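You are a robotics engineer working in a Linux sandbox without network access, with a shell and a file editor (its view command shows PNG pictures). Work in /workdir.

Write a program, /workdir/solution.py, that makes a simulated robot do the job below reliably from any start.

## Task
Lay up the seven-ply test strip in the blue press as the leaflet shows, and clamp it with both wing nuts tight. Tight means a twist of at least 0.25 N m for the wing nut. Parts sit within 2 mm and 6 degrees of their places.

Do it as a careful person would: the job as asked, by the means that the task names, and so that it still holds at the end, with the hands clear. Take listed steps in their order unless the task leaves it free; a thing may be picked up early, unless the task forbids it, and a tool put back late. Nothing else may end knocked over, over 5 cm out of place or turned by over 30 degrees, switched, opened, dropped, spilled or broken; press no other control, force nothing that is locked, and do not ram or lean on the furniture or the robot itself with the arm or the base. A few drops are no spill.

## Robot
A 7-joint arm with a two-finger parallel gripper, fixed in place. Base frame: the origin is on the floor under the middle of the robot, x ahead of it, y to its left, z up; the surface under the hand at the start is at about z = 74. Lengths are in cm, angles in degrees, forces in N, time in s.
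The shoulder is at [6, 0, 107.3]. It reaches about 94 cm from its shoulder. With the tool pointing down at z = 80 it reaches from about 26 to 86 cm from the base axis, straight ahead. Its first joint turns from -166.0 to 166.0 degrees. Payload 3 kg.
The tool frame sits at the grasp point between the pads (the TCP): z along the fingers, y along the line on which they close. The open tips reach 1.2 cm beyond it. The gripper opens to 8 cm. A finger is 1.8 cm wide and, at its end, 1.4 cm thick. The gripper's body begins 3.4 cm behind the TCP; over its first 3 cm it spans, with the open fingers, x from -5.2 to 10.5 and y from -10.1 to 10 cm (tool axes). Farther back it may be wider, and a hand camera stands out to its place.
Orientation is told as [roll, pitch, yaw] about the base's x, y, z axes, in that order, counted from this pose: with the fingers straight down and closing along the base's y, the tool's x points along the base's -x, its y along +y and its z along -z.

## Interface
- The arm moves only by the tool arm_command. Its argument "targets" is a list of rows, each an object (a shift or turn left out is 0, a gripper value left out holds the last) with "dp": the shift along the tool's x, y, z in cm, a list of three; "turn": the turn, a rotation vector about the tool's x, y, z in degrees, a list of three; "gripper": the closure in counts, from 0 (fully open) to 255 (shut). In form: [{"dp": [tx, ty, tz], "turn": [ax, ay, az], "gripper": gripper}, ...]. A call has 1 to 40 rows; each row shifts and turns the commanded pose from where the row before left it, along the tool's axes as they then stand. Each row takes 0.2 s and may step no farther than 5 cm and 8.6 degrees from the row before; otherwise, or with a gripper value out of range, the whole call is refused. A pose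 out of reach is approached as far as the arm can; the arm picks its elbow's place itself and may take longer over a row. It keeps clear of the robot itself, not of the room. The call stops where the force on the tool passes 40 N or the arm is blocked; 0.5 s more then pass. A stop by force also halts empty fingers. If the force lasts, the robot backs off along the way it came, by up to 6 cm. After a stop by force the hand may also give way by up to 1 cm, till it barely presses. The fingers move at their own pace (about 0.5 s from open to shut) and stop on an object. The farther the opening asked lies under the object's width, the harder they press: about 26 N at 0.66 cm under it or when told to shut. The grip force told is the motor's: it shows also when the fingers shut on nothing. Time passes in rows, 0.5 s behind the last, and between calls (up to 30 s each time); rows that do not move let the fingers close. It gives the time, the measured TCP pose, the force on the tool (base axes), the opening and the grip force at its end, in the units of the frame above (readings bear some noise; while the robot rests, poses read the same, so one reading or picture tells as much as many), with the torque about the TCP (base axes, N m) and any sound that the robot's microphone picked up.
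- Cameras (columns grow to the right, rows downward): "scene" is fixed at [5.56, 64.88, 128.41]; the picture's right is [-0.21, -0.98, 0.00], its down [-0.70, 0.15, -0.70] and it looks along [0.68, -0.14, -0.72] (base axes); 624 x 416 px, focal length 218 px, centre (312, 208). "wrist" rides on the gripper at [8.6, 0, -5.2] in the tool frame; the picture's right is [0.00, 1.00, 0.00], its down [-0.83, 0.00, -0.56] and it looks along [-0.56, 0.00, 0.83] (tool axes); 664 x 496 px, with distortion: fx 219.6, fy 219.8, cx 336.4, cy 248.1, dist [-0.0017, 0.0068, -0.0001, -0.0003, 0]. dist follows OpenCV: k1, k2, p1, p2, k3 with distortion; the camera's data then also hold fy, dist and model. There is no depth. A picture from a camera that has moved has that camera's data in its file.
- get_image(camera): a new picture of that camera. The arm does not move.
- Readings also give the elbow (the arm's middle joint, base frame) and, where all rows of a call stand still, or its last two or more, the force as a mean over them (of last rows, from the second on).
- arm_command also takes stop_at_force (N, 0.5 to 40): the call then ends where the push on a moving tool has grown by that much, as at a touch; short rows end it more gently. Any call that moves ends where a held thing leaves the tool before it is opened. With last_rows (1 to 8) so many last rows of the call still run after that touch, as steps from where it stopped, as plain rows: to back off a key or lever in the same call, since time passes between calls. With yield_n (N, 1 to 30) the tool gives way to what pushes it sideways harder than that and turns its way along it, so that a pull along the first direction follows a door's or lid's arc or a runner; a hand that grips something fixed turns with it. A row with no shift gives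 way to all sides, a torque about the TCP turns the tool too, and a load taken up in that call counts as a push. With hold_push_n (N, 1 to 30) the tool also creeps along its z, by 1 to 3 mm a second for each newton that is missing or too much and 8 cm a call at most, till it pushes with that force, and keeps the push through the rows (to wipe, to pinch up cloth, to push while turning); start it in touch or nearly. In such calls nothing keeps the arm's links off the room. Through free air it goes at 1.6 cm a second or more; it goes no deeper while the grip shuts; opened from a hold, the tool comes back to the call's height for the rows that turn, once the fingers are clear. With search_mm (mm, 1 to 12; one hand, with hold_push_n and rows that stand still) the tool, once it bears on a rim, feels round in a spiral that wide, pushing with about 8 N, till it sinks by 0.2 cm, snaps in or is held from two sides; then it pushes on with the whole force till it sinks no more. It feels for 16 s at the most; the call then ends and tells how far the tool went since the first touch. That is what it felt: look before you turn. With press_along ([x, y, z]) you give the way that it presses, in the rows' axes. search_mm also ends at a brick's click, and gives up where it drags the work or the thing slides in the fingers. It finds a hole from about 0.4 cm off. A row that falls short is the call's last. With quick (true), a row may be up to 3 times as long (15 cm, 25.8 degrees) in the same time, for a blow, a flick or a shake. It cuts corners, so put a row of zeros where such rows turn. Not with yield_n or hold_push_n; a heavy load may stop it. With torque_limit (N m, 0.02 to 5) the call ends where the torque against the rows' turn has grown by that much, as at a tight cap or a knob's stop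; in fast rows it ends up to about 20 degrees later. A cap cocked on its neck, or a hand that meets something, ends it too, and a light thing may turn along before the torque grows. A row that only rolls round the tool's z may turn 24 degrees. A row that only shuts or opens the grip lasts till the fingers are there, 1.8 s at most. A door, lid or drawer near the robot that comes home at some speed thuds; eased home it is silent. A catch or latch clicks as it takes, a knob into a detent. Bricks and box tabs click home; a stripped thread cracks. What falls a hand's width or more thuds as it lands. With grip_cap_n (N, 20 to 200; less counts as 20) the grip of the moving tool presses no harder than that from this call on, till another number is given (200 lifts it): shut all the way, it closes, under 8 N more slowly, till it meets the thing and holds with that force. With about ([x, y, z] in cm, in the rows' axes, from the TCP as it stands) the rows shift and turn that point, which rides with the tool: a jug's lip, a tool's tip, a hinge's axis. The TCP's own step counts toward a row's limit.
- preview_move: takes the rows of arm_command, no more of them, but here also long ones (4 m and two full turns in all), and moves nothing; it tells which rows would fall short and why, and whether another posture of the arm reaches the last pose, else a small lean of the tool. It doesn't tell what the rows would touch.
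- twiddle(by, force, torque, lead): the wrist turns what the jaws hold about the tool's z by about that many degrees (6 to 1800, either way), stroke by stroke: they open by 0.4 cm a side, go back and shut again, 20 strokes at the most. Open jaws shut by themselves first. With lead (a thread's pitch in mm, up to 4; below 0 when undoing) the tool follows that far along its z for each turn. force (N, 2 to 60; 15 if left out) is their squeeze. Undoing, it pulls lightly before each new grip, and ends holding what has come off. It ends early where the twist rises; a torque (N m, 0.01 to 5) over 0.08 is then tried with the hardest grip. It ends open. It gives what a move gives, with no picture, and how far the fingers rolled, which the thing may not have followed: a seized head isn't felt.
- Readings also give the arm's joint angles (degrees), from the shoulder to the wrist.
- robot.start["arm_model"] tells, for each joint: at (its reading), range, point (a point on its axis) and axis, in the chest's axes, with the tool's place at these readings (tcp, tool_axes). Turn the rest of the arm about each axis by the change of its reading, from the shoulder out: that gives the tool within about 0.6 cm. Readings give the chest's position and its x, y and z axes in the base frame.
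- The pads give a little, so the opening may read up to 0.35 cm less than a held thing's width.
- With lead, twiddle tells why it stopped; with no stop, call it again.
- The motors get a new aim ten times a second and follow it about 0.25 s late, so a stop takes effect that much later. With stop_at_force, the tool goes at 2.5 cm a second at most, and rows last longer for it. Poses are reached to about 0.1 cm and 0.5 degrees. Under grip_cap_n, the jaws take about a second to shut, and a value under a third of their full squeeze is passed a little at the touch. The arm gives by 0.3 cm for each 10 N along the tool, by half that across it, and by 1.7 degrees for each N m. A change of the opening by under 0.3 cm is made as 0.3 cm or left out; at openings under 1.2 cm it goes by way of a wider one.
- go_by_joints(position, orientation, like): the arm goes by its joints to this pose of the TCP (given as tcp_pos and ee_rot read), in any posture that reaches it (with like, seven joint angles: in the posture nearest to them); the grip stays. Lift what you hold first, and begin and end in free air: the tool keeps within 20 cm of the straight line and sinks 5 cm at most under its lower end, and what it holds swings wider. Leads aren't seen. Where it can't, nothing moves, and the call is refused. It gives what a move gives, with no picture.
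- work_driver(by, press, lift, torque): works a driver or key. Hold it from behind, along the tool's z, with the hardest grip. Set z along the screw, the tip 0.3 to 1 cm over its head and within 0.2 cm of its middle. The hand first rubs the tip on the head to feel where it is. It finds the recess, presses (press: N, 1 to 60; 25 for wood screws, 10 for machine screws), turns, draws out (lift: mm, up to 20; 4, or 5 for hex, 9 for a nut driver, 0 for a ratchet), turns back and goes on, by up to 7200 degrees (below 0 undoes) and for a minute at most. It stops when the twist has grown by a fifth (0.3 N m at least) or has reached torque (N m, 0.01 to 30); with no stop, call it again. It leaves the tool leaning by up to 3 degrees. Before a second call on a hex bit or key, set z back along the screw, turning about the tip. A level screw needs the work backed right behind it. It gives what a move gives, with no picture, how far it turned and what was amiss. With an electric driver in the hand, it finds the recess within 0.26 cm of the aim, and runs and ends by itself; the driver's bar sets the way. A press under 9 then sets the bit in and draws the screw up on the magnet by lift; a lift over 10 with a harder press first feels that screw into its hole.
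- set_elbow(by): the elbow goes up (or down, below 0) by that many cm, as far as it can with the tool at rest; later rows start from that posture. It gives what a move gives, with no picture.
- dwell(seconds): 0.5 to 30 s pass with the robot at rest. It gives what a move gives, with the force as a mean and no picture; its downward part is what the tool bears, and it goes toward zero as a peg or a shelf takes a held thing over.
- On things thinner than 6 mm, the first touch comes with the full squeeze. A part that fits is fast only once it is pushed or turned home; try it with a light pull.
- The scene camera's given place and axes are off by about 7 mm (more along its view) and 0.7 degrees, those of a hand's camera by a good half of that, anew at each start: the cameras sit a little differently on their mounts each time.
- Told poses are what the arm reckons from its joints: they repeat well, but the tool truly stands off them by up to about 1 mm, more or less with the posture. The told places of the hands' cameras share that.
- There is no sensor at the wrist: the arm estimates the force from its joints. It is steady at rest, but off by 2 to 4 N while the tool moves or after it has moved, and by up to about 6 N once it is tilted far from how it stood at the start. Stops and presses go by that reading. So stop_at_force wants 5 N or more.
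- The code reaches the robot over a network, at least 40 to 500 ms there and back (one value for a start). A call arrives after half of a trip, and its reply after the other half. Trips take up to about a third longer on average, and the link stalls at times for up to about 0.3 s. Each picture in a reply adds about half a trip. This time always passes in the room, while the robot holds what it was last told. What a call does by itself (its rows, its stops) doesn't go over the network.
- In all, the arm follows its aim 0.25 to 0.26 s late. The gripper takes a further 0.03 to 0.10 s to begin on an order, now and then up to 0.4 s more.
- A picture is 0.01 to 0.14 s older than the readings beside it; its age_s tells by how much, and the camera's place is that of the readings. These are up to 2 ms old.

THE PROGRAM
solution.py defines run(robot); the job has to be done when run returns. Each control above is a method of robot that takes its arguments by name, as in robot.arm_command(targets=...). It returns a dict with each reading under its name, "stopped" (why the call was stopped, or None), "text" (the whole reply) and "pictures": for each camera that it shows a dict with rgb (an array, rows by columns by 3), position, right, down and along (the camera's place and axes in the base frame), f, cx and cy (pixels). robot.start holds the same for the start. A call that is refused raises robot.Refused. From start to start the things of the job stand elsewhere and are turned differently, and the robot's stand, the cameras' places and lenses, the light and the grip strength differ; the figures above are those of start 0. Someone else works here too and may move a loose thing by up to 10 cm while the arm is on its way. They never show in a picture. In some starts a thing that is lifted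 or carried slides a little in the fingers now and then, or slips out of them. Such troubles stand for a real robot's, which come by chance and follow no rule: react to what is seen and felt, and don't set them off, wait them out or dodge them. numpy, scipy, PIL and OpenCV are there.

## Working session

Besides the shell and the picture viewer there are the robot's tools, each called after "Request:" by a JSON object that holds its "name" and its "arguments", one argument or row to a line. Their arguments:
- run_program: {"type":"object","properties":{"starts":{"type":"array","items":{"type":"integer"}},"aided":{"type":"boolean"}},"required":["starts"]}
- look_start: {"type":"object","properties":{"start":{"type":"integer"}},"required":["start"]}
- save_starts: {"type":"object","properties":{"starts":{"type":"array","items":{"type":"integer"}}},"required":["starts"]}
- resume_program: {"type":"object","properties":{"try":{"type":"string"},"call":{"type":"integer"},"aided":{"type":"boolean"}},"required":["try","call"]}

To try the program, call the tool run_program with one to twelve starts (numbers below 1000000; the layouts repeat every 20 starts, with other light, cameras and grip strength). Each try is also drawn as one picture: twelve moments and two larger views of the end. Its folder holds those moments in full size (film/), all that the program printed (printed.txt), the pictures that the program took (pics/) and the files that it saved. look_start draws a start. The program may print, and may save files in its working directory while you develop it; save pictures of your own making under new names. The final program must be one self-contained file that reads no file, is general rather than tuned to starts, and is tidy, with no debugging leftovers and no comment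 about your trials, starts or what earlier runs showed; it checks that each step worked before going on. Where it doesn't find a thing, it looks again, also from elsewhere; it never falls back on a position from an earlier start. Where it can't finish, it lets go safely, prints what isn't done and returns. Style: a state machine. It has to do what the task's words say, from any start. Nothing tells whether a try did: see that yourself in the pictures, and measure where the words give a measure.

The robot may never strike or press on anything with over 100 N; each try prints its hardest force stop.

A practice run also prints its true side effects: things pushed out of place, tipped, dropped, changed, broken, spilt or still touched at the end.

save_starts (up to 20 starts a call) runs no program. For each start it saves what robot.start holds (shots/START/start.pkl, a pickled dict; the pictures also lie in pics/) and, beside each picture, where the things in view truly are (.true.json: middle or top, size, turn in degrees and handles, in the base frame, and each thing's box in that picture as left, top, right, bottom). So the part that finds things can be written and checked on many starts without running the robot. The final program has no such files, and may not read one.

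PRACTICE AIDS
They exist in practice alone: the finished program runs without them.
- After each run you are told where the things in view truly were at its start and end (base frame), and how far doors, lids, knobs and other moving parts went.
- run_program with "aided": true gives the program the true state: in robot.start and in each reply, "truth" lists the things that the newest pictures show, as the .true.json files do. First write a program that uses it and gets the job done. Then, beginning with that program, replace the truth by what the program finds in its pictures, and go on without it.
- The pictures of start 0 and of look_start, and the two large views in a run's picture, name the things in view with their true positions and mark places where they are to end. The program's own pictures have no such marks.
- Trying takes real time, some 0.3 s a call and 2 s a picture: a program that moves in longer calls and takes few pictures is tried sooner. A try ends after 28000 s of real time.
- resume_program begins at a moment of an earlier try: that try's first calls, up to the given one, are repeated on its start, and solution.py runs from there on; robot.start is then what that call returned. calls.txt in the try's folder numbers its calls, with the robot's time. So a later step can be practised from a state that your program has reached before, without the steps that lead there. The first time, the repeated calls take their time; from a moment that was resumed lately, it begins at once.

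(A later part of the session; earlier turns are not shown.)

```bash
cd /workdir && wc -l src/*.py && cat src/a_head.py && cat build.py
```

```text
  148 src/a_head.py
  336 src/b_vision.py
  198 src/c_arm.py
  151 src/d_bench.py
  177 src/e_plan.py
  410 src/f_job.py
   72 src/z_debug.py
 1492 total
"""Lay up a seven-ply test strip in the press and clamp it with two wing nuts.

Lengths are in cm, angles in degrees, and poses are 4 x 4 matrices in the base frame.
"""
from collections import namedtuple
from functools import lru_cache
from itertools import product

import cv2
import numpy as np
from scipy.spatial.transform import Rotation

# ---------------------------------------------------------------- the things of the job

TABLE = 74.0

# size: length, width, thickness.  top: usual height of the top face over the bench.
# tint and spread: log brightness, log red/green and log green/blue against the bench.
Kind = namedtuple('Kind', 'name count size top tint spread')
PRESS = Kind('press', 1, (37.0, 10.0, 1.6), 1.6, (-0.5, -0.27, -0.34), (1.2, 0.24, 0.24))
FACE = Kind('face veneer', 2, (21.0, 5.2, 0.3), 2.1, (-0.4, 0.58, 0.25), (0.9, 0.16, 0.16))
CORE = Kind('core veneer', 2, (21.0, 5.2, 0.3), 2.1, (0.15, 0.24, 0.48), (0.7, 0.11, 0.16))
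BAND = Kind('crossband', 9, (7.0, 5.2, 0.4), 2.2, (0.6, 0.08, 0.19), (0.55, 0.11, 0.14))
PLATE = Kind('pressure plate', 1, (21.0, 5.2, 1.0), 1.0, (0.55, 0.0, -0.03), (0.8, 0.09, 0.11))
BEAM = Kind('clamp beam', 1, (32.0, 4.0, 3.0), 3.0, (-0.4, 0.38, 0.33), (0.8, 0.11, 0.15))
BOARD = Kind('nut board', 1, (24.0, 6.0, 0.8), 0.8, (-0.55, 0.28, 0.26), (0.8, 0.14, 0.18))
WASHER = Kind('washer', 2, (2.8, 2.8, 0.4), 2.0, (0.2, 0.01, -0.01), (0.9, 0.11, 0.14))
NUT = Kind('wing nut', 2, (5.4, 2.0, 2.6), 1.0, (0.0, 0.28, 1.0), (1.3, 0.22, 0.42))
LEAFLET = Kind('leaflet', 1, (42.0, 29.0, 0.3), 0.0, (0.65, 0.04, 0.06), (0.45, 0.1, 0.13))
BLOCKS = (PRESS, FACE, CORE, BAND, PLATE, BEAM, BOARD)

STUD_X, STUD_TOP, GUIDE_TOP = 13.8, 7.6, 3.25
HUB_RADIUS, HUB_HEIGHT, WING_THICKNESS, NUT_SPAN = 0.98, 1.17, 0.4, 5.3
WING = ((0.9, 0.08), (2.6, 1.17), (2.67, 2.13), (2.36, 2.5), (1.8, 2.5), (0.72, 1.17))
LEAFLET_SLOPE = 62.0

# ---------------------------------------------------------------- geometry

DOWN = np.diag([-1.0, 1.0, -1.0, 1.0])
inv = np.linalg.inv
norm = np.linalg.norm


def shift(x=0.0, y=0.0, z=0.0):
    pose = np.eye(4)
    pose[:3, 3] = x, y, z
    return pose


def turn(x=0.0, y=0.0, z=0.0):
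    """The rotation by a rotation vector."""
    pose = np.eye(4)
    pose[:3, :3] = cv2.Rodrigues(np.radians([x, y, z]))[0]
    return pose


def tool_turn(roll=0.0, pitch=0.0, yaw=0.0):
    """The tool's axes for an orientation as the robot tells it."""
    return turn(z=yaw) @ turn(y=pitch) @ turn(x=roll) @ DOWN


def twist_of(pose):
    return np.r_[pose[:3, 3], Rotation.from_matrix(pose[:3, :3]).as_rotvec(degrees=True)]


def pose_of(twist):
    return shift(*twist[:3]) @ turn(*twist[3:])


def apply(pose, points):
    return np.asarray(points, float) @ pose[:3, :3].T + pose[:3, 3]


def heading(vector):
    return np.degrees(np.arctan2(vector[1], vector[0]))


def tilt(pose):
    return np.degrees(np.arccos(np.clip(pose[2, 2], -1, 1)))


def apart(pose, other):
    """The level distance between two poses."""
    return norm(pose[:2, 3] - other[:2, 3])


def circle(count):
    angles = np.arange(count) * 2 * np.pi / count
    return np.c_[np.cos(angles), np.sin(angles), np.zeros(count)]


def lattice(xs, ys, zs):
    return np.array(list(product(xs, ys, zs)), float)


def level(pose, height):
    """The pose laid flat at a height."""
    return shift(*pose[:2, 3], height) @ turn(z=heading(pose[:3, 0]))


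def differs(pose, other, distance, angle):
    twist = twist_of(inv(pose) @ other)
    return norm(twist[:3]) > distance or norm(twist[3:]) > angle


def solids(kind):
    """A thing's convex pieces, as point sets in its own frame."""
    if kind is NUT:
        ring = circle(16) * HUB_RADIUS
        wing = np.array([(x, y * WING_THICKNESS / 2, z) for x, z in WING for y in (-1, 1)])
        return np.vstack([ring, ring + (0, 0, HUB_HEIGHT)]), wing, wing * (-1, 1, 1)
    rim = outline(kind)[0][::2]
    return np.vstack([rim, rim - (0, 0, kind.size[2])]),


@lru_cache(None)
def outline(kind):
    """Points on the edges of the top face, their outward normals, and the side that each lies on."""
    length, width, _ = kind.size
    edges = []
    for side, normal in enumerate(circle(4)):
        if kind is WASHER:
            edges += [(way * length / 2, way, side) for way in circle(40)[10 * side:10 * side + 10]]
        else:
            out, half = (width / 2, length / 2) if side % 2 else (length / 2, width / 2)
            edges += [(normal * out + np.cross((0, 0, along), normal), normal, side)
                      for along in np.linspace(0.3 - half, half - 0.3, int(min(half * 6, 40)))]
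    for x, radius in {BEAM: ((STUD_X, 0.575), (-STUD_X, 0.575)), WASHER: ((0, 0.53),)}.get(kind, ()):
        edges += [(way * radius + (x, 0, 0), -way, 4) for way in circle(16)]
    return tuple(np.array(column) for column in zip(*edges))


class Thing:
    """A nut's origin is the middle of its seat; that of all others the middle of the top face."""

    def __init__(self, kind, pose, score=0.0):
        self.kind, self.pose = kind, pose
        self.score = self.weakest = score
        self.astray = self.examined = self.shifted = False

    @property
    def middle(self):
        return apply(self.pose, (0, 0, 1.2 if self.kind is NUT else 0))

    @property
    def confirmed(self):
        return self.score > 0.6 and self.weakest > 0.25

"""build.py dev [RUNDIR CALL [extra.py]] | final"""
import sys,glob,pickle,base64,zlib,re
core=''.join(open(f).read() for f in sorted(glob.glob('/workdir/src/[a-y]_*.py')))
if sys.argv[1]=='final':
    out=''.join(l for l in core.splitlines(True) if not l.rstrip().endswith('#D'))
else:
    out=core+open('/workdir/src/z_debug.py').read()
    if len(sys.argv)>3:
        r=glob.glob('/workdir/runs/'+sys.argv[2]+'*')[0]; n=int(sys.argv[3])
        S=pickle.load(open(glob.glob(r+'/**/states.pkl',recursive=True)[0],'rb')); s=[x for x in S if x[0]==n][0]; print(r,s[:3])
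        st=pickle.load(open('/workdir/shots/0/start.pkl','rb'))
        out+='_RESUME=(%d,%r,%r)\n'%(n,base64.b64encode(zlib.compress(s[3])),{k:st[k] for k in ('arm_model','chest position')})
        if len(sys.argv)>4: out+=open(sys.argv[4]).read()+'\n_EXTRA=extra\n'
open('/workdir/solution.py','w').write(out); compile(out,'s','exec')
```

```bash
cd /workdir && cat src/b_vision.py
```

```text
# ---------------------------------------------------------------- seeing

ON_BENCH = np.array([1.0, 1.0, 0.03, 0.1, 0.1, 5.0])
ANYHOW = np.array([1.0, 1.0, 0.4, 3.0, 2.0, 5.0])
FALLEN = np.array([2.0, 2.0, 2.0, 20.0, 12.0, 12.0])
IN_HAND = np.array([0.4, 0.06, 0.2, 0.4, 3.0, 0.5])
MOUNT = np.array([0.25, 0.25, 0.25, 0.3, 0.3, 0.3])


def finger_corners(opening, side):
    """The pad and the shank of one finger, in the tool frame."""
    pad = [(x, y, z) for x in (-0.9, 0.9) for y, z in ((0, 1.2), (1.4, 1.2), (0, -0.9), (1.6, -0.9))]
    shank = [(x, y, z) for x in (-1.05, 1.05) for y, z in ((0.1, -0.7), (1.6, -0.7), (0.3, -3.5), (3.0, -3.5))]
    return [(np.array(part) + (0, opening / 2, 0)) * (1, side, 1) for part in (pad, shank)]


class Eye:
    """What is learnt about the wrist camera: its true seat on the mount and its colour cast."""

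    def __init__(self):
        self.seat = np.eye(4)
        self.grey = np.array([np.log(105), 0.05, 0.1])

    def balance(self, views):
        """Take the commonest dull colour on the bench as grey."""
        spots = np.vstack([circle(180) * radius + (0, 0, TABLE) for radius in range(50, 86, 2)])
        tints = np.vstack([view.sample(view.logs, view.project(spots))[view.sees(spots)] for view in views])
        grey = self.grey
        for width in (2, 1.5, 1, 1, 1):
            weights = np.exp(-0.5 * (((tints - grey) / (0.25, 0.04, 0.05) / width) ** 2).sum(1))
            grey = weights @ tints / weights.sum()
        self.grey[1:] = grey[1:]

    def likeness(self, logs, kind):
        distance = ((logs - (self.grey + kind.tint).astype(np.float32)) / np.float32(kind.spread)) ** 2
        return 1 / (1 + distance.sum(-1) ** 3)


class View:
    """One picture of the wrist camera, with the hand's own outline masked out."""

    def __init__(self, eye, shot, tool, opening):
        self.eye, self.tool = eye, tool
        self.lens = shot['f'], shot.get('fy', shot['f']), shot['cx'] - 0.5, shot['cy'] - 0.5
        self.distortion = shot.get('dist', np.zeros(5))
        self.told = shift(*shot['position'])
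        axes = np.array([shot['right'], shot['down'], shot['along']], float).T
        self.told[:3, :3] = Rotation.from_matrix(axes).as_matrix()
        self.rgb = cv2.GaussianBlur(np.asarray(shot['rgb'], np.float32), (0, 0), 0.6)
        red, green, blue = np.moveaxis(np.log(self.rgb + 4), 2, 0)
        self.logs = np.dstack([green, red - green, green - blue])
        self.logs[self.rgb[..., 1] > 245, 1:] = eye.grey[1:]
        hidden = np.zeros(green.shape, np.uint8)
        hidden[int(0.86 * len(hidden)):] = 1
        for part in finger_corners(opening, 1) + finger_corners(opening, -1):
            cv2.fillConvexPoly(hidden, cv2.convexHull(self.project(apply(tool, part)).astype(np.int32)), 1)
        self.clear = 1 - cv2.dilate(hidden, np.ones((15, 15), np.uint8)).astype(np.float32)
        self.clear[:3] = self.clear[:, :3] = self.clear[:, -3:] = 0

    @property
    def pose(self):
        return self.told @ self.eye.seat

    def project(self, points):
        pose = self.pose
        local = (points - pose[:3, 3]) @ pose[:3, :3]
        x, y = np.moveaxis(local[..., :2] / np.maximum(local[..., 2:], 0.01), -1, 0)
        k1, k2, p1, p2 = self.distortion[:4]
        square = np.minimum(x * x + y * y, 5)
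        gain = 1 + k1 * square + k2 * square * square
        fx, fy, cx, cy = self.lens
        far = square >= 5
        return np.stack([cx + fx * (x * gain + ~far * 2 * p1 * x * y + p2 * (square + 2 * x * x * ~far)),
                         cy + fy * (y * gain + ~far * 2 * p2 * x * y + p1 * (square + 2 * y * y * ~far))], -1)

    @staticmethod
    def sample(image, pixels, how=cv2.INTER_LINEAR):
        grid = np.clip(pixels, -50, 2000).astype(np.float32).reshape(len(pixels), -1, 2)
        return cv2.remap(image, grid, None, how).reshape(pixels.shape[:-1] + image.shape[2:])

    def sees(self, points):
        return self.sample(self.clear, self.project(points)) > 0.99

    def plan(self, middle, span, step, height):
        """The picture redrawn as a plan of one level: tints, visibility and each cell's place."""
        line = np.arange(-round(span / step), round(span / step) + 1) * step
        places = np.dstack(np.meshgrid(middle[0] + line, middle[1] + line) + (np.full((len(line),) * 2, height),))
        pixels = self.project(places)
        return self.sample(self.logs, pixels), self.sample(self.clear, pixels) > 0.99, places

    def edges(self, thing, reach):
        """Search across the thing's outline: model points, image normals, offsets and sides."""
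        rim, normals, sides = outline(thing.kind)
        camera = apply(inv(thing.pose), self.pose[:3, 3])
        facing = ((camera - rim) * normals).sum(1)
        wall = facing * thing.kind.size[2] * self.lens[0] / ((camera - rim) ** 2).sum(1)
        usable = (wall < 0.7) | ((wall > reach + 2.5) & (thing.kind is not PRESS))
        usable &= norm(camera - rim, axis=1) < 60
        rim, normals, sides = rim[usable], normals[usable], sides[usable]
        if not len(rim):
            return None
        pixels = self.project(apply(thing.pose, rim))
        along = self.project(apply(thing.pose, rim + 0.02 * np.cross((0, 0, 1), normals))) - pixels
        along /= norm(along, axis=1, keepdims=True) + 1e-9
        across = along[:, ::-1] * (1, -1)
        across *= np.sign(((self.project(apply(thing.pose, rim + 0.02 * normals)) - pixels) * across).sum(1))[:, None]
        steps = np.arange(-reach - 1, reach + 1.01, 0.5)
        lines = pixels[:, None] + across[:, None] * steps[:, None]
        visible = self.sample(self.clear, lines).min(1) > 0.99
        profile = sum(self.sample(self.rgb, lines + k * along[:, None], cv2.INTER_CUBIC) for k in (-1, 0, 1)) / 3
        slope = norm(profile[:, 2:] - profile[:, :-2], axis=2)
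        before, peak, after = slope[:, :-2], slope[:, 1:-1], slope[:, 2:]
        inside = self.eye.likeness(self.sample(self.logs, lines[:, 2:-2] - 2.5 * across[:, None]), thing.kind)
        merit = (peak >= before) * (peak >= after) * (peak > 4) * np.sqrt(peak) * inside
        merit = merit * np.exp(-0.5 * (steps[2:-2] / reach) ** 2)
        best = np.arange(len(rim)), merit.argmax(1)
        bend = np.minimum(before[best] - 2 * peak[best] + after[best], -1e-6)
        offsets = steps[2:-2][best[1]] + np.clip(0.25 * (before[best] - after[best]) / bend, -0.5, 0.5)
        offsets[merit[best] < 0.25] = 99
        return rim[visible], across[visible], offsets[visible], sides[visible]


def refine(things, views, freedom, reaches=(8, 6, 4, 3, 2, 2), calibrate=False):
    """Fit the things' outlines to the pictures; a score is the share of outline that is confirmed."""
    eye = views[0].eye
    starts = [thing.pose for thing in things] + [np.eye(4)]
    stiffness = np.r_[np.tile(freedom, len(things)), MOUNT] ** -2.0
    for reach in reaches:
        slopes, offsets, owners = [np.zeros((0, len(stiffness)))], [[]], [np.zeros((0, 2))]
        for view, (k, thing) in product(views, enumerate(things)):
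            found = view.edges(thing, reach)
            if found is None or not len(found[0]):
                continue
            rim, across, offset, sides = found
            points = apply(thing.pose, rim)
            pull = np.stack([((view.project(points + step) - view.project(points)) * across).sum(1) * 100
                             for step in np.eye(3) / 100], 1)
            slope = np.zeros((len(rim), len(stiffness)))
            own = pull @ thing.pose[:3, :3]
            slope[:, 6 * k:6 * k + 6] = np.c_[own, np.radians(np.cross(rim, own))]
            if calibrate:
                own = -pull @ view.pose[:3, :3]
                slope[:, -6:] = np.c_[own, np.radians(np.cross(apply(inv(view.pose), points), own))]
            slopes.append(slope)
            offsets.append(offset)
            owners.append(np.c_[np.full(len(rim), k), sides])
        slopes, offsets, owners = np.vstack(slopes), np.concatenate(offsets), np.vstack(owners)
        poses = [thing.pose for thing in things] + [eye.seat if calibrate else np.eye(4)]
        moved = np.concatenate([twist_of(inv(start) @ pose) for start, pose in zip(starts, poses)])
        step = np.zeros(len(stiffness))
        for scale in (reach, reach / 2, reach / 3):
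            weights = (offsets < 50) / (1 + ((offsets - slopes @ step) / scale) ** 2) ** 2
            step = np.linalg.solve(slopes.T @ (slopes * weights[:, None]) + np.diag(stiffness),
                                   slopes.T @ (weights * offsets) - moved * stiffness)
        for k, thing in enumerate(things):
            thing.pose = thing.pose @ pose_of(step[6 * k:6 * k + 6])
        if calibrate:
            eye.seat = eye.seat @ pose_of(step[-6:])
    confirmed = abs(offsets - slopes @ step) < 1.2
    for k, thing in enumerate(things):
        sides = [confirmed[(owners == (k, side)).all(1)] for side in range(5)]
        shares = [side.mean() for side in sides if len(side) >= 4]
        thing.score = float(np.mean(shares)) if len(shares) >= 3 else 0.0
        thing.weakest = min((side.mean() for side in sides[:4] if len(side) >= 8), default=thing.score)
        thing.dbg = [(len(s), round(float(s.mean()), 2) if len(s) else 0) for s in sides]  #D


def slid(image, x, y):
    """The image read at an offset of whole cells."""
    return cv2.warpAffine(image, np.float32([[1, 0, -round(x)], [0, 1, -round(y)]]), image.shape[::-1],
                          flags=cv2.INTER_NEAREST)


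def contrast(one, other):
    return np.minimum(cv2.transform(cv2.absdiff(one, other), np.float32([[3.0, 3.0, 3.0]])), 1)


def peaks(scores, least, gap):
    """The cells where the score is highest within the gap, best first."""
    rows, columns = np.nonzero((scores > least) & (scores >= cv2.dilate(scores, np.ones((gap, gap), np.uint8))))
    return sorted(zip(rows, columns), key=lambda cell: -scores[cell])[:14]


def spot_blocks(view, wanted, middle, span, least=0.33):
    """Rough poses of rectangular things, by their colour and their four sides; wanted are (kind, top) pairs."""
    step, plane = 0.25, TABLE + 2.0
    logs, seen, places = view.plan(middle, span, step, plane)
    camera, size = view.pose[:3, 3], seen.shape
    likeness = {kind: np.where(seen, view.eye.likeness(logs, kind), np.float32(0.5)) for kind, _ in wanted}
    best = [(kind, (camera[2] - plane) / (camera[2] - TABLE - top), np.zeros(size, np.float32), np.zeros(size))
            for kind, top in wanted]
    for angle in range(0, 180, 3):
        spin = cv2.getRotationMatrix2D(((size[0] - 1) / 2,) * 2, angle, 1)
        tints = cv2.warpAffine(logs, spin, size)
        known = cv2.erode(cv2.warpAffine(seen.astype(np.uint8), spin, size), np.ones((5, 5), np.uint8)) > 0
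        steps = [np.where(known, contrast(np.roll(tints, 2, axis), np.roll(tints, -1, axis)), np.float32(0.35))
                 for axis in (0, 1)]
        for kind, scale, scores, angles in best:
            length, width = np.array(kind.size[:2]) * scale / step
            box = int(length / 2 - 1) * 2 + 1, int(width / 2 - 1) * 2 + 1
            long_side, end = cv2.blur(steps[0], (box[0], 1)), cv2.blur(steps[1], (1, box[1]))
            sides = [slid(long_side, 0, 0.5 + width / 2), slid(long_side, 0, 0.5 - width / 2),
                     slid(end, 0.5 + length / 2, 0), slid(end, 0.5 - length / 2, 0)]
            score = cv2.blur(cv2.warpAffine(likeness[kind], spin, size), box)
            score *= sum(sides) / 8 + np.minimum.reduce(sides) / 2
            score = cv2.warpAffine(score, spin, size, flags=cv2.INTER_LINEAR | cv2.WARP_INVERSE_MAP)
            angles[score > scores] = angle
            np.maximum(scores, score, out=scores)
    return [Thing(kind, shift(*(camera + (places[cell] - camera) / scale)) @ turn(z=angles[cell]), scores[cell])
            for kind, scale, scores, angles in best for cell in peaks(scores, least, 25)]


def spot_washers(view, top, middle, span):
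    """Rough poses of washers: grey rings that stand out from their ground and their hole."""
    step = 0.125
    logs, seen, places = view.plan(middle, span, step, TABLE + top)

    def ring(image, radius):
        return [np.roll(image, tuple(np.round(way[:2] * radius / step).astype(int)), (0, 1)) for way in circle(12)]

    face = ring(logs, 1.0)
    mean = sum(face) / len(face)
    scores = sum(ring(view.eye.likeness(logs, WASHER) * seen, 1.0)) / len(face)
    scores *= sum(contrast(mean, ground) for ground in ring(logs, 1.8)) / len(face)
    scores *= contrast(mean, cv2.blur(logs, (3, 3))) * (1 - sum(contrast(mean, part) for part in face) / len(face))
    return [Thing(WASHER, shift(*places[cell]), scores[cell]) for cell in peaks(scores, 0.15, 25)]


def spot_nuts(view, top, middle, span):
    """Rough places of wing nuts: patches of brass of about their size."""
    logs, seen, places = view.plan(middle, span, 0.25, TABLE + top)
    brass = view.eye.likeness(logs, NUT) * seen
    scores = cv2.GaussianBlur(brass, (0, 0), 6) - cv2.GaussianBlur(brass, (0, 0), 16)
    return [Thing(NUT, shift(*places[cell]), scores[cell]) for cell in peaks(scores, 0.07, 17)]


def spot_leaflet(views, press):
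    """The leaflet's foot: a long step from bench to paper behind the press."""
    half = LEAFLET.size[0] / 2
    foot = np.c_[np.linspace(1 - half, half - 1, 12), np.zeros((12, 2))]
    lean = np.radians(LEAFLET_SLOPE)
    rise = np.array([0, -np.cos(lean), np.sin(lean)])
    ends = np.array([(side * (half - 0.6), 0, 0) + rise * up for side in (-1, 1) for up in (2, 5, 8)])
    paper = np.vstack([foot + 0.7 * rise, ends])
    beyond = np.vstack([foot + (0, 0.7, 0), ends + np.sign(ends * (1, 0, 0)) * 1.4])
    places = np.array(list(product(np.arange(-22, 22.1), np.arange(-36, -6, 0.5), [-PRESS.top])))
    best = Thing(LEAFLET, None)
    maps = [view.eye.likeness(view.logs, LEAFLET) * view.clear for view in views]
    for angle in range(-24, 25, 2):
        inner, outer = (apply(press.pose, places[:, None] + apply(turn(z=angle), spots)) for spots in (paper, beyond))
        steps = [view.sample(like, view.project(inner)) * view.sample(view.clear - like, view.project(outer))
                 for view, like in zip(views, maps)]
        scores = np.max(steps, 0).mean(1)
        if scores.max() > best.score:
            best = Thing(LEAFLET, press.pose @ shift(*places[scores.argmax()]) @ turn(z=angle), scores.max())
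    return best


class NutFit:
    """Matches the silhouette of a wing nut with the brass seen round a place."""

    def __init__(self, views, place):
        self.solids = solids(NUT)
        self.patches = []
        for view in views:
            radius = 4.3 * view.lens[0] / norm(view.pose[:3, 3] - place)
            grid = np.array(list(product(np.linspace(-radius, radius, 49), repeat=2)))
            pixels = grid[norm(grid, axis=1) < radius] + view.project(place)
            pixels = pixels[view.sample(view.clear, pixels) > 0.99]
            if len(pixels) > 700:
                brass = view.sample(self.brass(view), pixels)
                self.patches.append((view, pixels, brass, max(radius / 24, 1.6)))

    @staticmethod
    def brass(view):
        tint = view.logs - view.eye.grey
        return np.clip((tint[..., 2] - 0.5 * np.maximum(tint[..., 1] - 0.25, 0) - 0.3) / 0.36, 0, 1).astype(np.float32)

    def drawn(self, pose):
        for view, pixels, brass, blur in self.patches:
            outside = np.inf
            for solid in self.solids:
                hull = cv2.convexHull(view.project(apply(pose, solid)).astype(np.float32))[:, 0]
                normals = (np.roll(hull, -1, 0) - hull)[:, ::-1] * (1, -1)
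                normals /= norm(normals, axis=1, keepdims=True) + 1e-9
                outside = np.minimum(outside, (normals @ pixels.T - (normals * hull).sum(1)[:, None]).max(0))
            yield np.clip(0.5 - outside / (2 * blur), 0, 1), brass

    def misfit(self, pose):
        return np.concatenate([model - brass for model, brass in self.drawn(pose)])

    def improve(self, start, freedom, rounds=8):
        """The nut near the start that fits best; its score is the overlap of model and brass."""
        if not self.patches:
            return Thing(NUT, start)
        pose, stiffness = start, np.asarray(freedom, float) ** -2.0
        nudges = np.array([0.03, 0.03, 0.03, 1.0, 1.0, 1.0])
        for _ in range(rounds):
            misfit = self.misfit(pose)
            slopes = np.stack([self.misfit(pose @ pose_of(nudge)) - misfit for nudge in np.diag(nudges)], 1) / nudges
            step = np.linalg.solve(slopes.T @ slopes + np.diag(stiffness),
                                   -slopes.T @ misfit - stiffness * twist_of(inv(start) @ pose))
            pose = pose @ pose_of(step)
        model, brass = np.hstack(list(self.drawn(pose)))
        return Thing(NUT, pose, np.minimum(model, brass).sum() / (np.maximum(model, brass).sum() + 1e-6))


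def fit_nut(views, place):
    """The pose of a wing nut that lies or stands near the place."""
    fit = NutFit(views, place)
    if not fit.patches:
        return Thing(NUT, shift(*place))
    starts = [shift(*place) @ turn(z=yaw) @ turn(x=lying) @ shift(z=-1.25)
              for yaw in range(0, 360, 20) for lying in (0, 90) if lying or yaw < 180]
    starts.sort(key=lambda start: norm(fit.misfit(start)))
    rough = max((fit.improve(start, (1, 0.3, 1, 5, 10, 5), 4) for start in starts[:4]), key=lambda nut: nut.score)
    return fit.improve(rough.pose, (1, 1, 1, 10, 10, 15))


def remeasure(thing, views, freedom, reaches=(8, 6, 4, 3, 2, 2)):
    """The thing as the pictures show it near its known pose."""
    if thing.kind is NUT:
        return NutFit(views, thing.middle).improve(thing.pose, freedom)
    fitted = Thing(thing.kind, thing.pose)
    refine([fitted], views, freedom, reaches)
    return fitted


def fit_fallen(rough, views):
    """The pose of a part that may lie at any slope."""
    pitch = 12 if rough.kind.size[0] > 10 else 24
    fits = [remeasure(Thing(rough.kind, rough.pose @ turn(*slope, 0)), views, FALLEN, (12, 9, 6, 4, 3, 2))
            for slope in ((0, 0), (28, 0), (-28, 0), (0, pitch), (0, -pitch))]
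    return remeasure(max(fits, key=lambda fit: fit.score + fit.weakest), views, FALLEN)
```

```bash
cd /workdir && cat src/c_arm.py src/d_bench.py
```

```text
# ---------------------------------------------------------------- the arm

CRUISE = TABLE + 13.6


def hover(tool, height=CRUISE):
    return shift(z=height - tool[2, 3]) @ tool


class Trouble(Exception):
    """A step did not go as it should."""


class Arm:
    """The robot's controls, its kinematics and the pose that it was last told to take."""

    def __init__(self, robot):
        self.robot, self.eye = robot, Eye()
        model = robot.start['arm_model']
        chest = np.array(robot.start['chest position'], float)
        self.rest, self.limits = np.array(model['at'], float), np.array(model['range'], float)
        self.pivots = np.array(model['point'], float) + chest
        self.axes = np.array(model['axis'], float) / norm(model['axis'], axis=1, keepdims=True)
        self.rest_tool = shift(*(chest + model['tcp']))
        self.rest_tool[:3, :3] = Rotation.from_matrix(np.transpose(model['tool_axes'])).as_matrix()
        self.shoulder = self.pivots[0]
        self.read(robot.start)
        self.aim = self.tool

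    def read(self, reply):
        self.reply = reply
        self.tool = shift(*reply['tcp_pos']) @ tool_turn(*reply['ee_rot'])
        self.joints = np.array(reply['joint angles'], float)
        self.opening, self.stopped = reply['gripper_width'], reply['stopped']

    def forward(self, joints):
        """The tool's pose, and each joint's pivot and axis."""
        pose, pivots, axes = np.eye(4), [], []
        for pivot, axis, change in zip(self.pivots, self.axes, joints - self.rest):
            pivots.append(pose[:3, :3] @ pivot + pose[:3, 3])
            axes.append(pose[:3, :3] @ axis)
            link = turn(*(axis * change))
            link[:3, 3] = pivot - link[:3, :3] @ pivot
            pose = pose @ link
        return pose @ self.rest_tool, np.array(pivots), np.array(axes)

    def solve(self, target):
        """Joint angles for a pose, elbow up and inside the limits; None if there are none."""
        wrist = apply(target, (0, 0, -21)) - self.shoulder
        if norm(wrist) > 84:
            return None
        azimuth = heading(wrist)
        joints = np.array([azimuth, 15, 0, 115, 0, 55, azimuth - heading(target[:3, 1]) + 90])
        free = [0, 1, 3, 4, 5, 6]
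        for _ in range(40):
            tool, pivots, axes = self.forward(joints)
            error = np.r_[target[:3, 3] - tool[:3, 3], 30 * np.radians(twist_of(target @ inv(tool))[3:])]
            if norm(error) < 0.02:
                joints[6] = (joints[6] + 225) % 360 - 225
                inside = (joints > self.limits[:, 0] + 2.5) & (joints < self.limits[:, 1] - 2.5)
                return joints if inside.all() and joints[3] > 40 else None
            slopes = np.vstack([np.cross(axes, tool[:3, 3] - pivots).T, 30 * axes.T])[:, free]
            step = np.degrees(np.linalg.solve(slopes.T @ slopes + 2 * np.eye(6), slopes.T @ error))
            joints[free] += step * min(1, 25 / abs(step).max())
        return None

    def over(self, tool):
        """The pose at cruising height over this one, or farther out where the arm would fold too far."""
        outward = tool[:2, 3] - self.shoulder[:2]
        for distance in (0, 3, 6, 9):
            high = hover(shift(*(outward / norm(outward) * distance)) @ tool)
            if self.solve(high) is not None:
                return high
        return None

    def posture(self, tool):
        """Joint angles for a pose that can be reached by a straight way from above; else None."""
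        low = self.solve(tool)
        high = None if low is None else self.over(tool)
        return low if high is not None and abs(low - self.solve(high)).max() < 50 else None

    def polar(self, azimuth, radius, height):
        return shift(*self.shoulder[:2], height) @ turn(z=azimuth) @ shift(radius)

    def look(self):
        return View(self.eye, self.robot.get_image(camera='wrist')['pictures']['wrist'], self.tool, self.opening)

    def command(self, rows, target, **options):
        self.read(self.robot.arm_command(targets=rows, **options))
        self.arrive(target, bool(self.stopped or 'hold_push_n' in options))

    def arrive(self, target, diverted):
        error = twist_of(inv(target) @ self.tool)
        self.aim = self.tool if diverted or norm(error[:3]) > 0.4 or norm(error[3:]) > 1.5 else target

    def rows(self, targets, step=3.0, swing=8.0):
        """Rows that take the tool in straight lines through the targets."""
        rows, start = [], self.aim
        for target in targets:
            twist = twist_of(inv(start) @ target)
            count = int(max(1, np.ceil(norm(twist[:3]) / step), np.ceil(norm(twist[3:]) / swing)))
            rows += [{'dp': (twist[:3] / count @ turn(*(twist[3:] * k / count))[:3, :3]).tolist(),
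                      'turn': (twist[3:] / count).tolist()} for k in range(count)]
            start = target
        return rows

    def glide(self, *targets, step=3.0, swing=8.0, **options):
        """Move in straight lines; tells whether the call ran to its end."""
        self.command(self.rows(targets, step, swing), targets[-1], **options)
        return not self.stopped

    def move(self, *targets, **options):
        if not self.glide(*targets, **options):
            raise Trouble('the move was stopped: %s' % self.stopped)

    def swing(self, joints):
        target = self.forward(joints)[0]
        angles = Rotation.from_matrix((target @ DOWN)[:3, :3]).as_euler('xyz', degrees=True)
        self.read(self.robot.go_by_joints(position=target[:3, 3].tolist(), orientation=angles.tolist(),
                                          like=joints.tolist()))
        self.arrive(target, bool(self.stopped))
        if self.stopped:
            raise Trouble('the move was stopped: %s' % self.stopped)

    def settle(self, target, slack=0.035, angle=0.15):
        """The arm ignores tiny steps, so come at the target anew until it reads right."""
        for _ in range(5):
            error = inv(target) @ self.tool
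            askew = norm(twist_of(target @ error @ inv(target))[3:] * (0.3, 0.3, 1)) > angle
            if not askew and apart(self.tool, target) <= slack:
                return
            self.move(shift(z=0.3) @ target @ turn(z=1.4 * askew), target)

    def feel(self):
        """Bear down lightly and feel round for a hole."""
        self.command([{}] * 3, self.aim, hold_push_n=8, search_mm=4, press_along=(-self.aim[2, :3]).tolist())

    def open_to(self, width):
        self.command([{'gripper': int(np.clip(255 * (1 - width / 8), 0, 255))}], self.aim)


# ---------------------------------------------------------------- keeping clear

BODY = np.vstack([lattice(np.linspace(-3.3, 3.3, 7), np.linspace(-10.2, 10.2, 19), [-3.3]),
                  lattice([-5.2, 3.3], np.linspace(-10.2, 10.2, 19), [-4.4, -6.4, -8, -10]),
                  lattice(np.linspace(-3.3, 3.3, 5), [-10.2, 10.2], [-6, -10, -18]),
                  lattice(np.linspace(4.5, 9.7, 6), np.linspace(-3, 3, 6), [-5.0]),
                  lattice([6, 8.5, 10.8], [-3, -1, 1, 3], [-6.6, -8.5])]
                 + [circle(14) * 5.6 - (0, 0, back) for back in (12, 16, 20, 25, 30)])


@lru_cache(256)
def finger_points(opening):
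    rings = [lattice(np.linspace(-half, half, 4), opening / 2 + np.linspace(inner, outer, 4), [z])
             for z, half, inner, outer in ((1.2, 0.9, 0, 1.4), (0.2, 0.9, 0, 1.45), (-0.8, 0.95, 0, 1.6),
                                           (-1.7, 1.0, 0.15, 2.1), (-2.6, 1.05, 0.3, 2.6))]
    return np.vstack(rings + [ring * (1, -1, 1) for ring in rings])


def tip_depth(tool, opening=0.0):
    """How far the lowest corner of the fingertips lies under the TCP."""
    return -(lattice((-0.9, 0.9), (-opening / 2, opening / 2), [1.2]) @ tool[2, :3]).min()


def post(pose, length, width, top=0.0):
    """A box that stands under the pose and reaches down through the bench."""
    return pose @ shift(z=top - 10), (length / 2, width / 2, 10)


class Obstacles:
    """The bench top and boxes on it."""

    def __init__(self, boxes=()):
        self.frames = np.array([inv(pose) for pose, _ in boxes]).reshape(-1, 4, 4)
        self.halves = np.array([half for _, half in boxes], float).reshape(-1, 3)

    def distances(self, points, within=5.0):
        """Each point's distance from the nearest box; below zero inside one."""
        middle = points.mean(0)
        bounds = norm(np.maximum(abs(self.frames[:, :3] @ np.r_[middle, 1]) - self.halves, 0), axis=1)
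        near = bounds < norm(points - middle, axis=1).max() + within
        frames = self.frames[near]
        beyond = abs(frames[:, :3, :3] @ points.T + frames[:, :3, 3:]) - self.halves[near, :, None]
        return (norm(np.maximum(beyond, 0), axis=1) + np.minimum(beyond.max(1), 0)).min(0, initial=within)

    def gap(self, points):
        return min(self.distances(points).min(), points[:, 2].min() - TABLE)

    def room(self, tool, opening, lift=0.0):
        """The room round the hand, whose body is to keep a little farther off than its fingers."""
        return min(self.gap(apply(shift(z=lift) @ tool, finger_points(opening))), self.gap(apply(tool, BODY)) - 0.3)

    def grip_room(self, tool, opening, width):
        """The room for a grip, in which the fingertips may come close to what is under them."""
        if any(self.gap(apply(tool, finger_points(span))) < 0.02 for span in (opening, width - 0.1)):
            return -1.0
        return self.room(tool, opening, 0.45)


# ---------------------------------------------------------------- the bench as it is known

class Bench:
    """The press, the leaflet, the parts that wait or are laid, and the racks under them."""

    def __init__(self, shoulder):
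        self.shoulder = shoulder
        self.press = self.leaflet = None
        self.waiting, self.laid, self.homes, self.racks = [], [], [], []

    def furnish(self):
        """Note where each part was found, and the racks that the plies and the washers lie on."""
        self.homes = [Thing(thing.kind, thing.pose) for thing in self.waiting if thing.kind is not NUT]
        raised = [home for home in self.homes if home.pose[2, 3] > TABLE + 1.5]
        for kinds in ((FACE, CORE), (BAND,)):
            plies = [home for home in raised if home.kind in kinds]
            if plies:
                middle, (length, width), angle = cv2.minAreaRect(self.footprint(plies))
                self.racks.append(post(shift(*middle, TABLE + 0.8) @ turn(z=angle), length + 1.2, width + 1.2))
                self.racks += [post(level(ply.pose, TABLE + 1.7), ply.kind.size[0] + 1.6, 3.3) for ply in plies]
        washers = [home.middle for home in raised if home.kind is WASHER]
        for middle in washers:
            block = shift(*middle[:2], TABLE + 1.55) @ turn(z=heading(washers[0] - washers[-1]))
            self.racks.append(post(block, 1.6 if len(washers) > 1 else 4.8, 4.8))

    @staticmethod
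    def footprint(things):
        return np.vstack([apply(thing.pose, outline(thing.kind)[0]) for thing in things])[:, :2].astype(np.float32)

    def obstacles(self, without=None):
        boxes = list(self.racks)
        if self.press:
            press = self.press.pose
            boxes.append(post(press, *PRESS.size[:2]))
            for x, y in product((-1, 1), repeat=2):
                boxes += [post(press @ shift(x * along, y * 3.08), 1.4, 0.85, GUIDE_TOP) for along in (3.5, 9.8)]
                boxes.append(post(press @ shift(x * 16.9, y * 3.5), 1.3, 1.3, 0.6))
            for x in (-1, 1):
                boxes.append(post(press @ shift(x * 10.98), 0.8, 2.7, GUIDE_TOP))
                boxes.append(post(press @ shift(x * STUD_X), 1.1, 1.1, STUD_TOP))
        if self.leaflet:
            width, height, _ = LEAFLET.size
            face = self.leaflet.pose @ turn(x=-LEAFLET_SLOPE)
            boxes.append((face @ shift(0, -height / 2, -8), (width / 2 + 0.5, height / 2, 8.3)))
        for thing in self.waiting + self.laid:
            if thing is without:
                continue
            if thing.kind is NUT:
                boxes.append((thing.pose @ shift(z=1.3), np.array(NUT.size) / 2))
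            else:
                boxes.append(post(thing.pose, *thing.kind.size[:2]))
        return Obstacles(boxes)

    def from_studs(self, place):
        """The level distance of a place from the line between the studs."""
        x, y, _ = apply(inv(self.press.pose), place)
        return np.hypot(max(abs(x) - STUD_X, 0), y)

    def in_press(self, thing):
        points = apply(inv(self.press.pose) @ thing.pose, np.vstack(solids(thing.kind)))
        return bool(((abs(points[:, 0]) < 16.3) & (abs(points[:, 1]) < 4.2)).any())

    def free_places(self, without):
        """Places on the bare bench among the racks, away from the press, the roomiest first."""
        hull = cv2.convexHull(self.footprint([home for home in self.homes if home.kind is not WASHER] + [self.press]))
        places = apply(self.press.pose, lattice(np.arange(-40, 41, 2), np.arange(0, 33, 2), [-PRESS.top]))
        places = places[[cv2.pointPolygonTest(hull, tuple(place[:2]), True) > 2.0 and self.from_studs(place) > 10
                         for place in places]]
        rooms = self.obstacles(without).distances(places + (0, 0, 0.5), 9.0)
        radii = norm(places[:, :2] - self.shoulder[:2], axis=1)
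        chosen = []
        for k in np.argsort(0.4 * np.maximum(abs(radii - 52) - 16, 0) - rooms):
            if rooms[k] > 3.5 and all(norm(places[k] - other) > 3.5 for other in chosen):
                chosen.append(places[k])
        return chosen[:12]

    def on_leaflet(self, view, thing):
        """Whether the line of sight to the thing ends on the leaflet, which shows the parts too."""
        if not self.leaflet:
            return False
        face = inv(self.leaflet.pose @ turn(x=-LEAFLET_SLOPE))
        camera, place = apply(face, view.pose[:3, 3]), apply(face, thing.pose[:3, 3])
        crossing = camera + (place - camera) * camera[2] / (camera[2] - place[2] + 1e-9)
        return place[2] < 0.5 and abs(crossing[0]) < LEAFLET.size[0] / 2 + 0.5 and crossing[1] < 0.5

    def known(self, thing, fallen):
        """Whether a find is one of the things already noted."""
        near = 1.5 if fallen else thing.kind.size[1] * 0.8
        return any(other.kind is thing.kind and norm((other.middle - thing.middle) * (1, 1, 0.7)) < near
                   for other in self.waiting + self.laid)

    def glimpse(self, views, kinds, middle, fallen):
        """Rough finds of these kinds, best first; fallen things may lie at any height."""
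        wanted = [(kind, top) for kind in kinds
                  for top in (min(kind.top, kind.size[2]) + np.arange(0, 8.1, 1.6) if fallen else [kind.top])]
        blocks = [pair for pair in wanted if pair[0] in BLOCKS]
        rough = []
        for view in views:
            area = (view.tool[:2, 3], 38) if middle is None else (middle, 24)
            seen = spot_blocks(view, blocks, *area, 0.2 if fallen else 0.33) if blocks else []
            for kind, top in wanted:
                if kind not in BLOCKS:
                    seen += (spot_nuts if kind is NUT else spot_washers)(view, top, *area)
            rough += [thing for thing in seen if not self.on_leaflet(view, thing)
                      and 18 < apart(thing.pose, shift(*self.shoulder)) < 95]
        return sorted(rough, key=lambda thing: -thing.score)

    def spot(self, views, kinds, middle=None, fallen=False):
        """The things of these kinds that the pictures show and that are not yet known, best first."""
        rough, found = self.glimpse(views, kinds, middle, fallen), []
        for kind in kinds:
            distinct, gap = [], 1.5 if fallen else min(kind.size[0] * 0.7, 4.5)
            for thing in rough:
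                if (thing.kind is kind and not self.known(thing, fallen)
                        and all(norm(thing.pose[:3, 3] - other.pose[:3, 3]) > gap for other in distinct)):
                    distinct.append(thing)
            for guess in distinct[:8 if fallen else kind.count + 2]:
                place = guess.pose[:3, 3]
                if kind is NUT:
                    nearest = sorted(views, key=lambda view: norm(view.pose[:3, 3] - place))
                    thing = fit_nut([view for view in nearest if view.sees(place[None])[0]][:3], place)
                    thing.score -= max(0, abs(thing.middle[2] - TABLE - 1.4) - (9 if fallen else 1.5))
                elif fallen:
                    thing = fit_fallen(guess, views)
                    thing.score = (3 * thing.score + thing.weakest) / 4
                else:
                    thing = remeasure(guess, views, ON_BENCH * (1, 1, 10, 1, 1, 1))
                    thing.score = (thing.score + guess.score) / 2
                thing.astray = fallen
                log('spot', kind.name, '%.2f %.2f' % (guess.score, thing.score), twist_of(thing.pose))  #D
                if thing.score > (0.5 if kind in (PRESS, BOARD) else 0.62) and thing.middle[2] > TABLE - 0.2:
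                    found.append(thing)
        return sorted(found, key=lambda thing: -thing.score)

    def note(self, found):
        """Add what is new among the finds to the things that wait."""
        for thing in found:
            count = sum(other.kind is thing.kind for other in self.waiting + self.laid)
            if (count < thing.kind.count and not self.known(thing, thing.astray)
                    and (thing.astray or self.from_studs(thing.middle) > 4.5)):
                self.waiting.append(thing)

    def bears_washer(self, board):
        return any((abs(apply(inv(board.pose), thing.middle)[:2]) < (13, 1.5)).all()
                   for thing in self.waiting if thing.kind is WASHER)

    def missing(self):
        known = [thing.kind for thing in self.waiting + self.laid]
        return [kind for kind in (FACE, CORE, BAND, PLATE, BEAM, WASHER, NUT) if known.count(kind) < kind.count]
```

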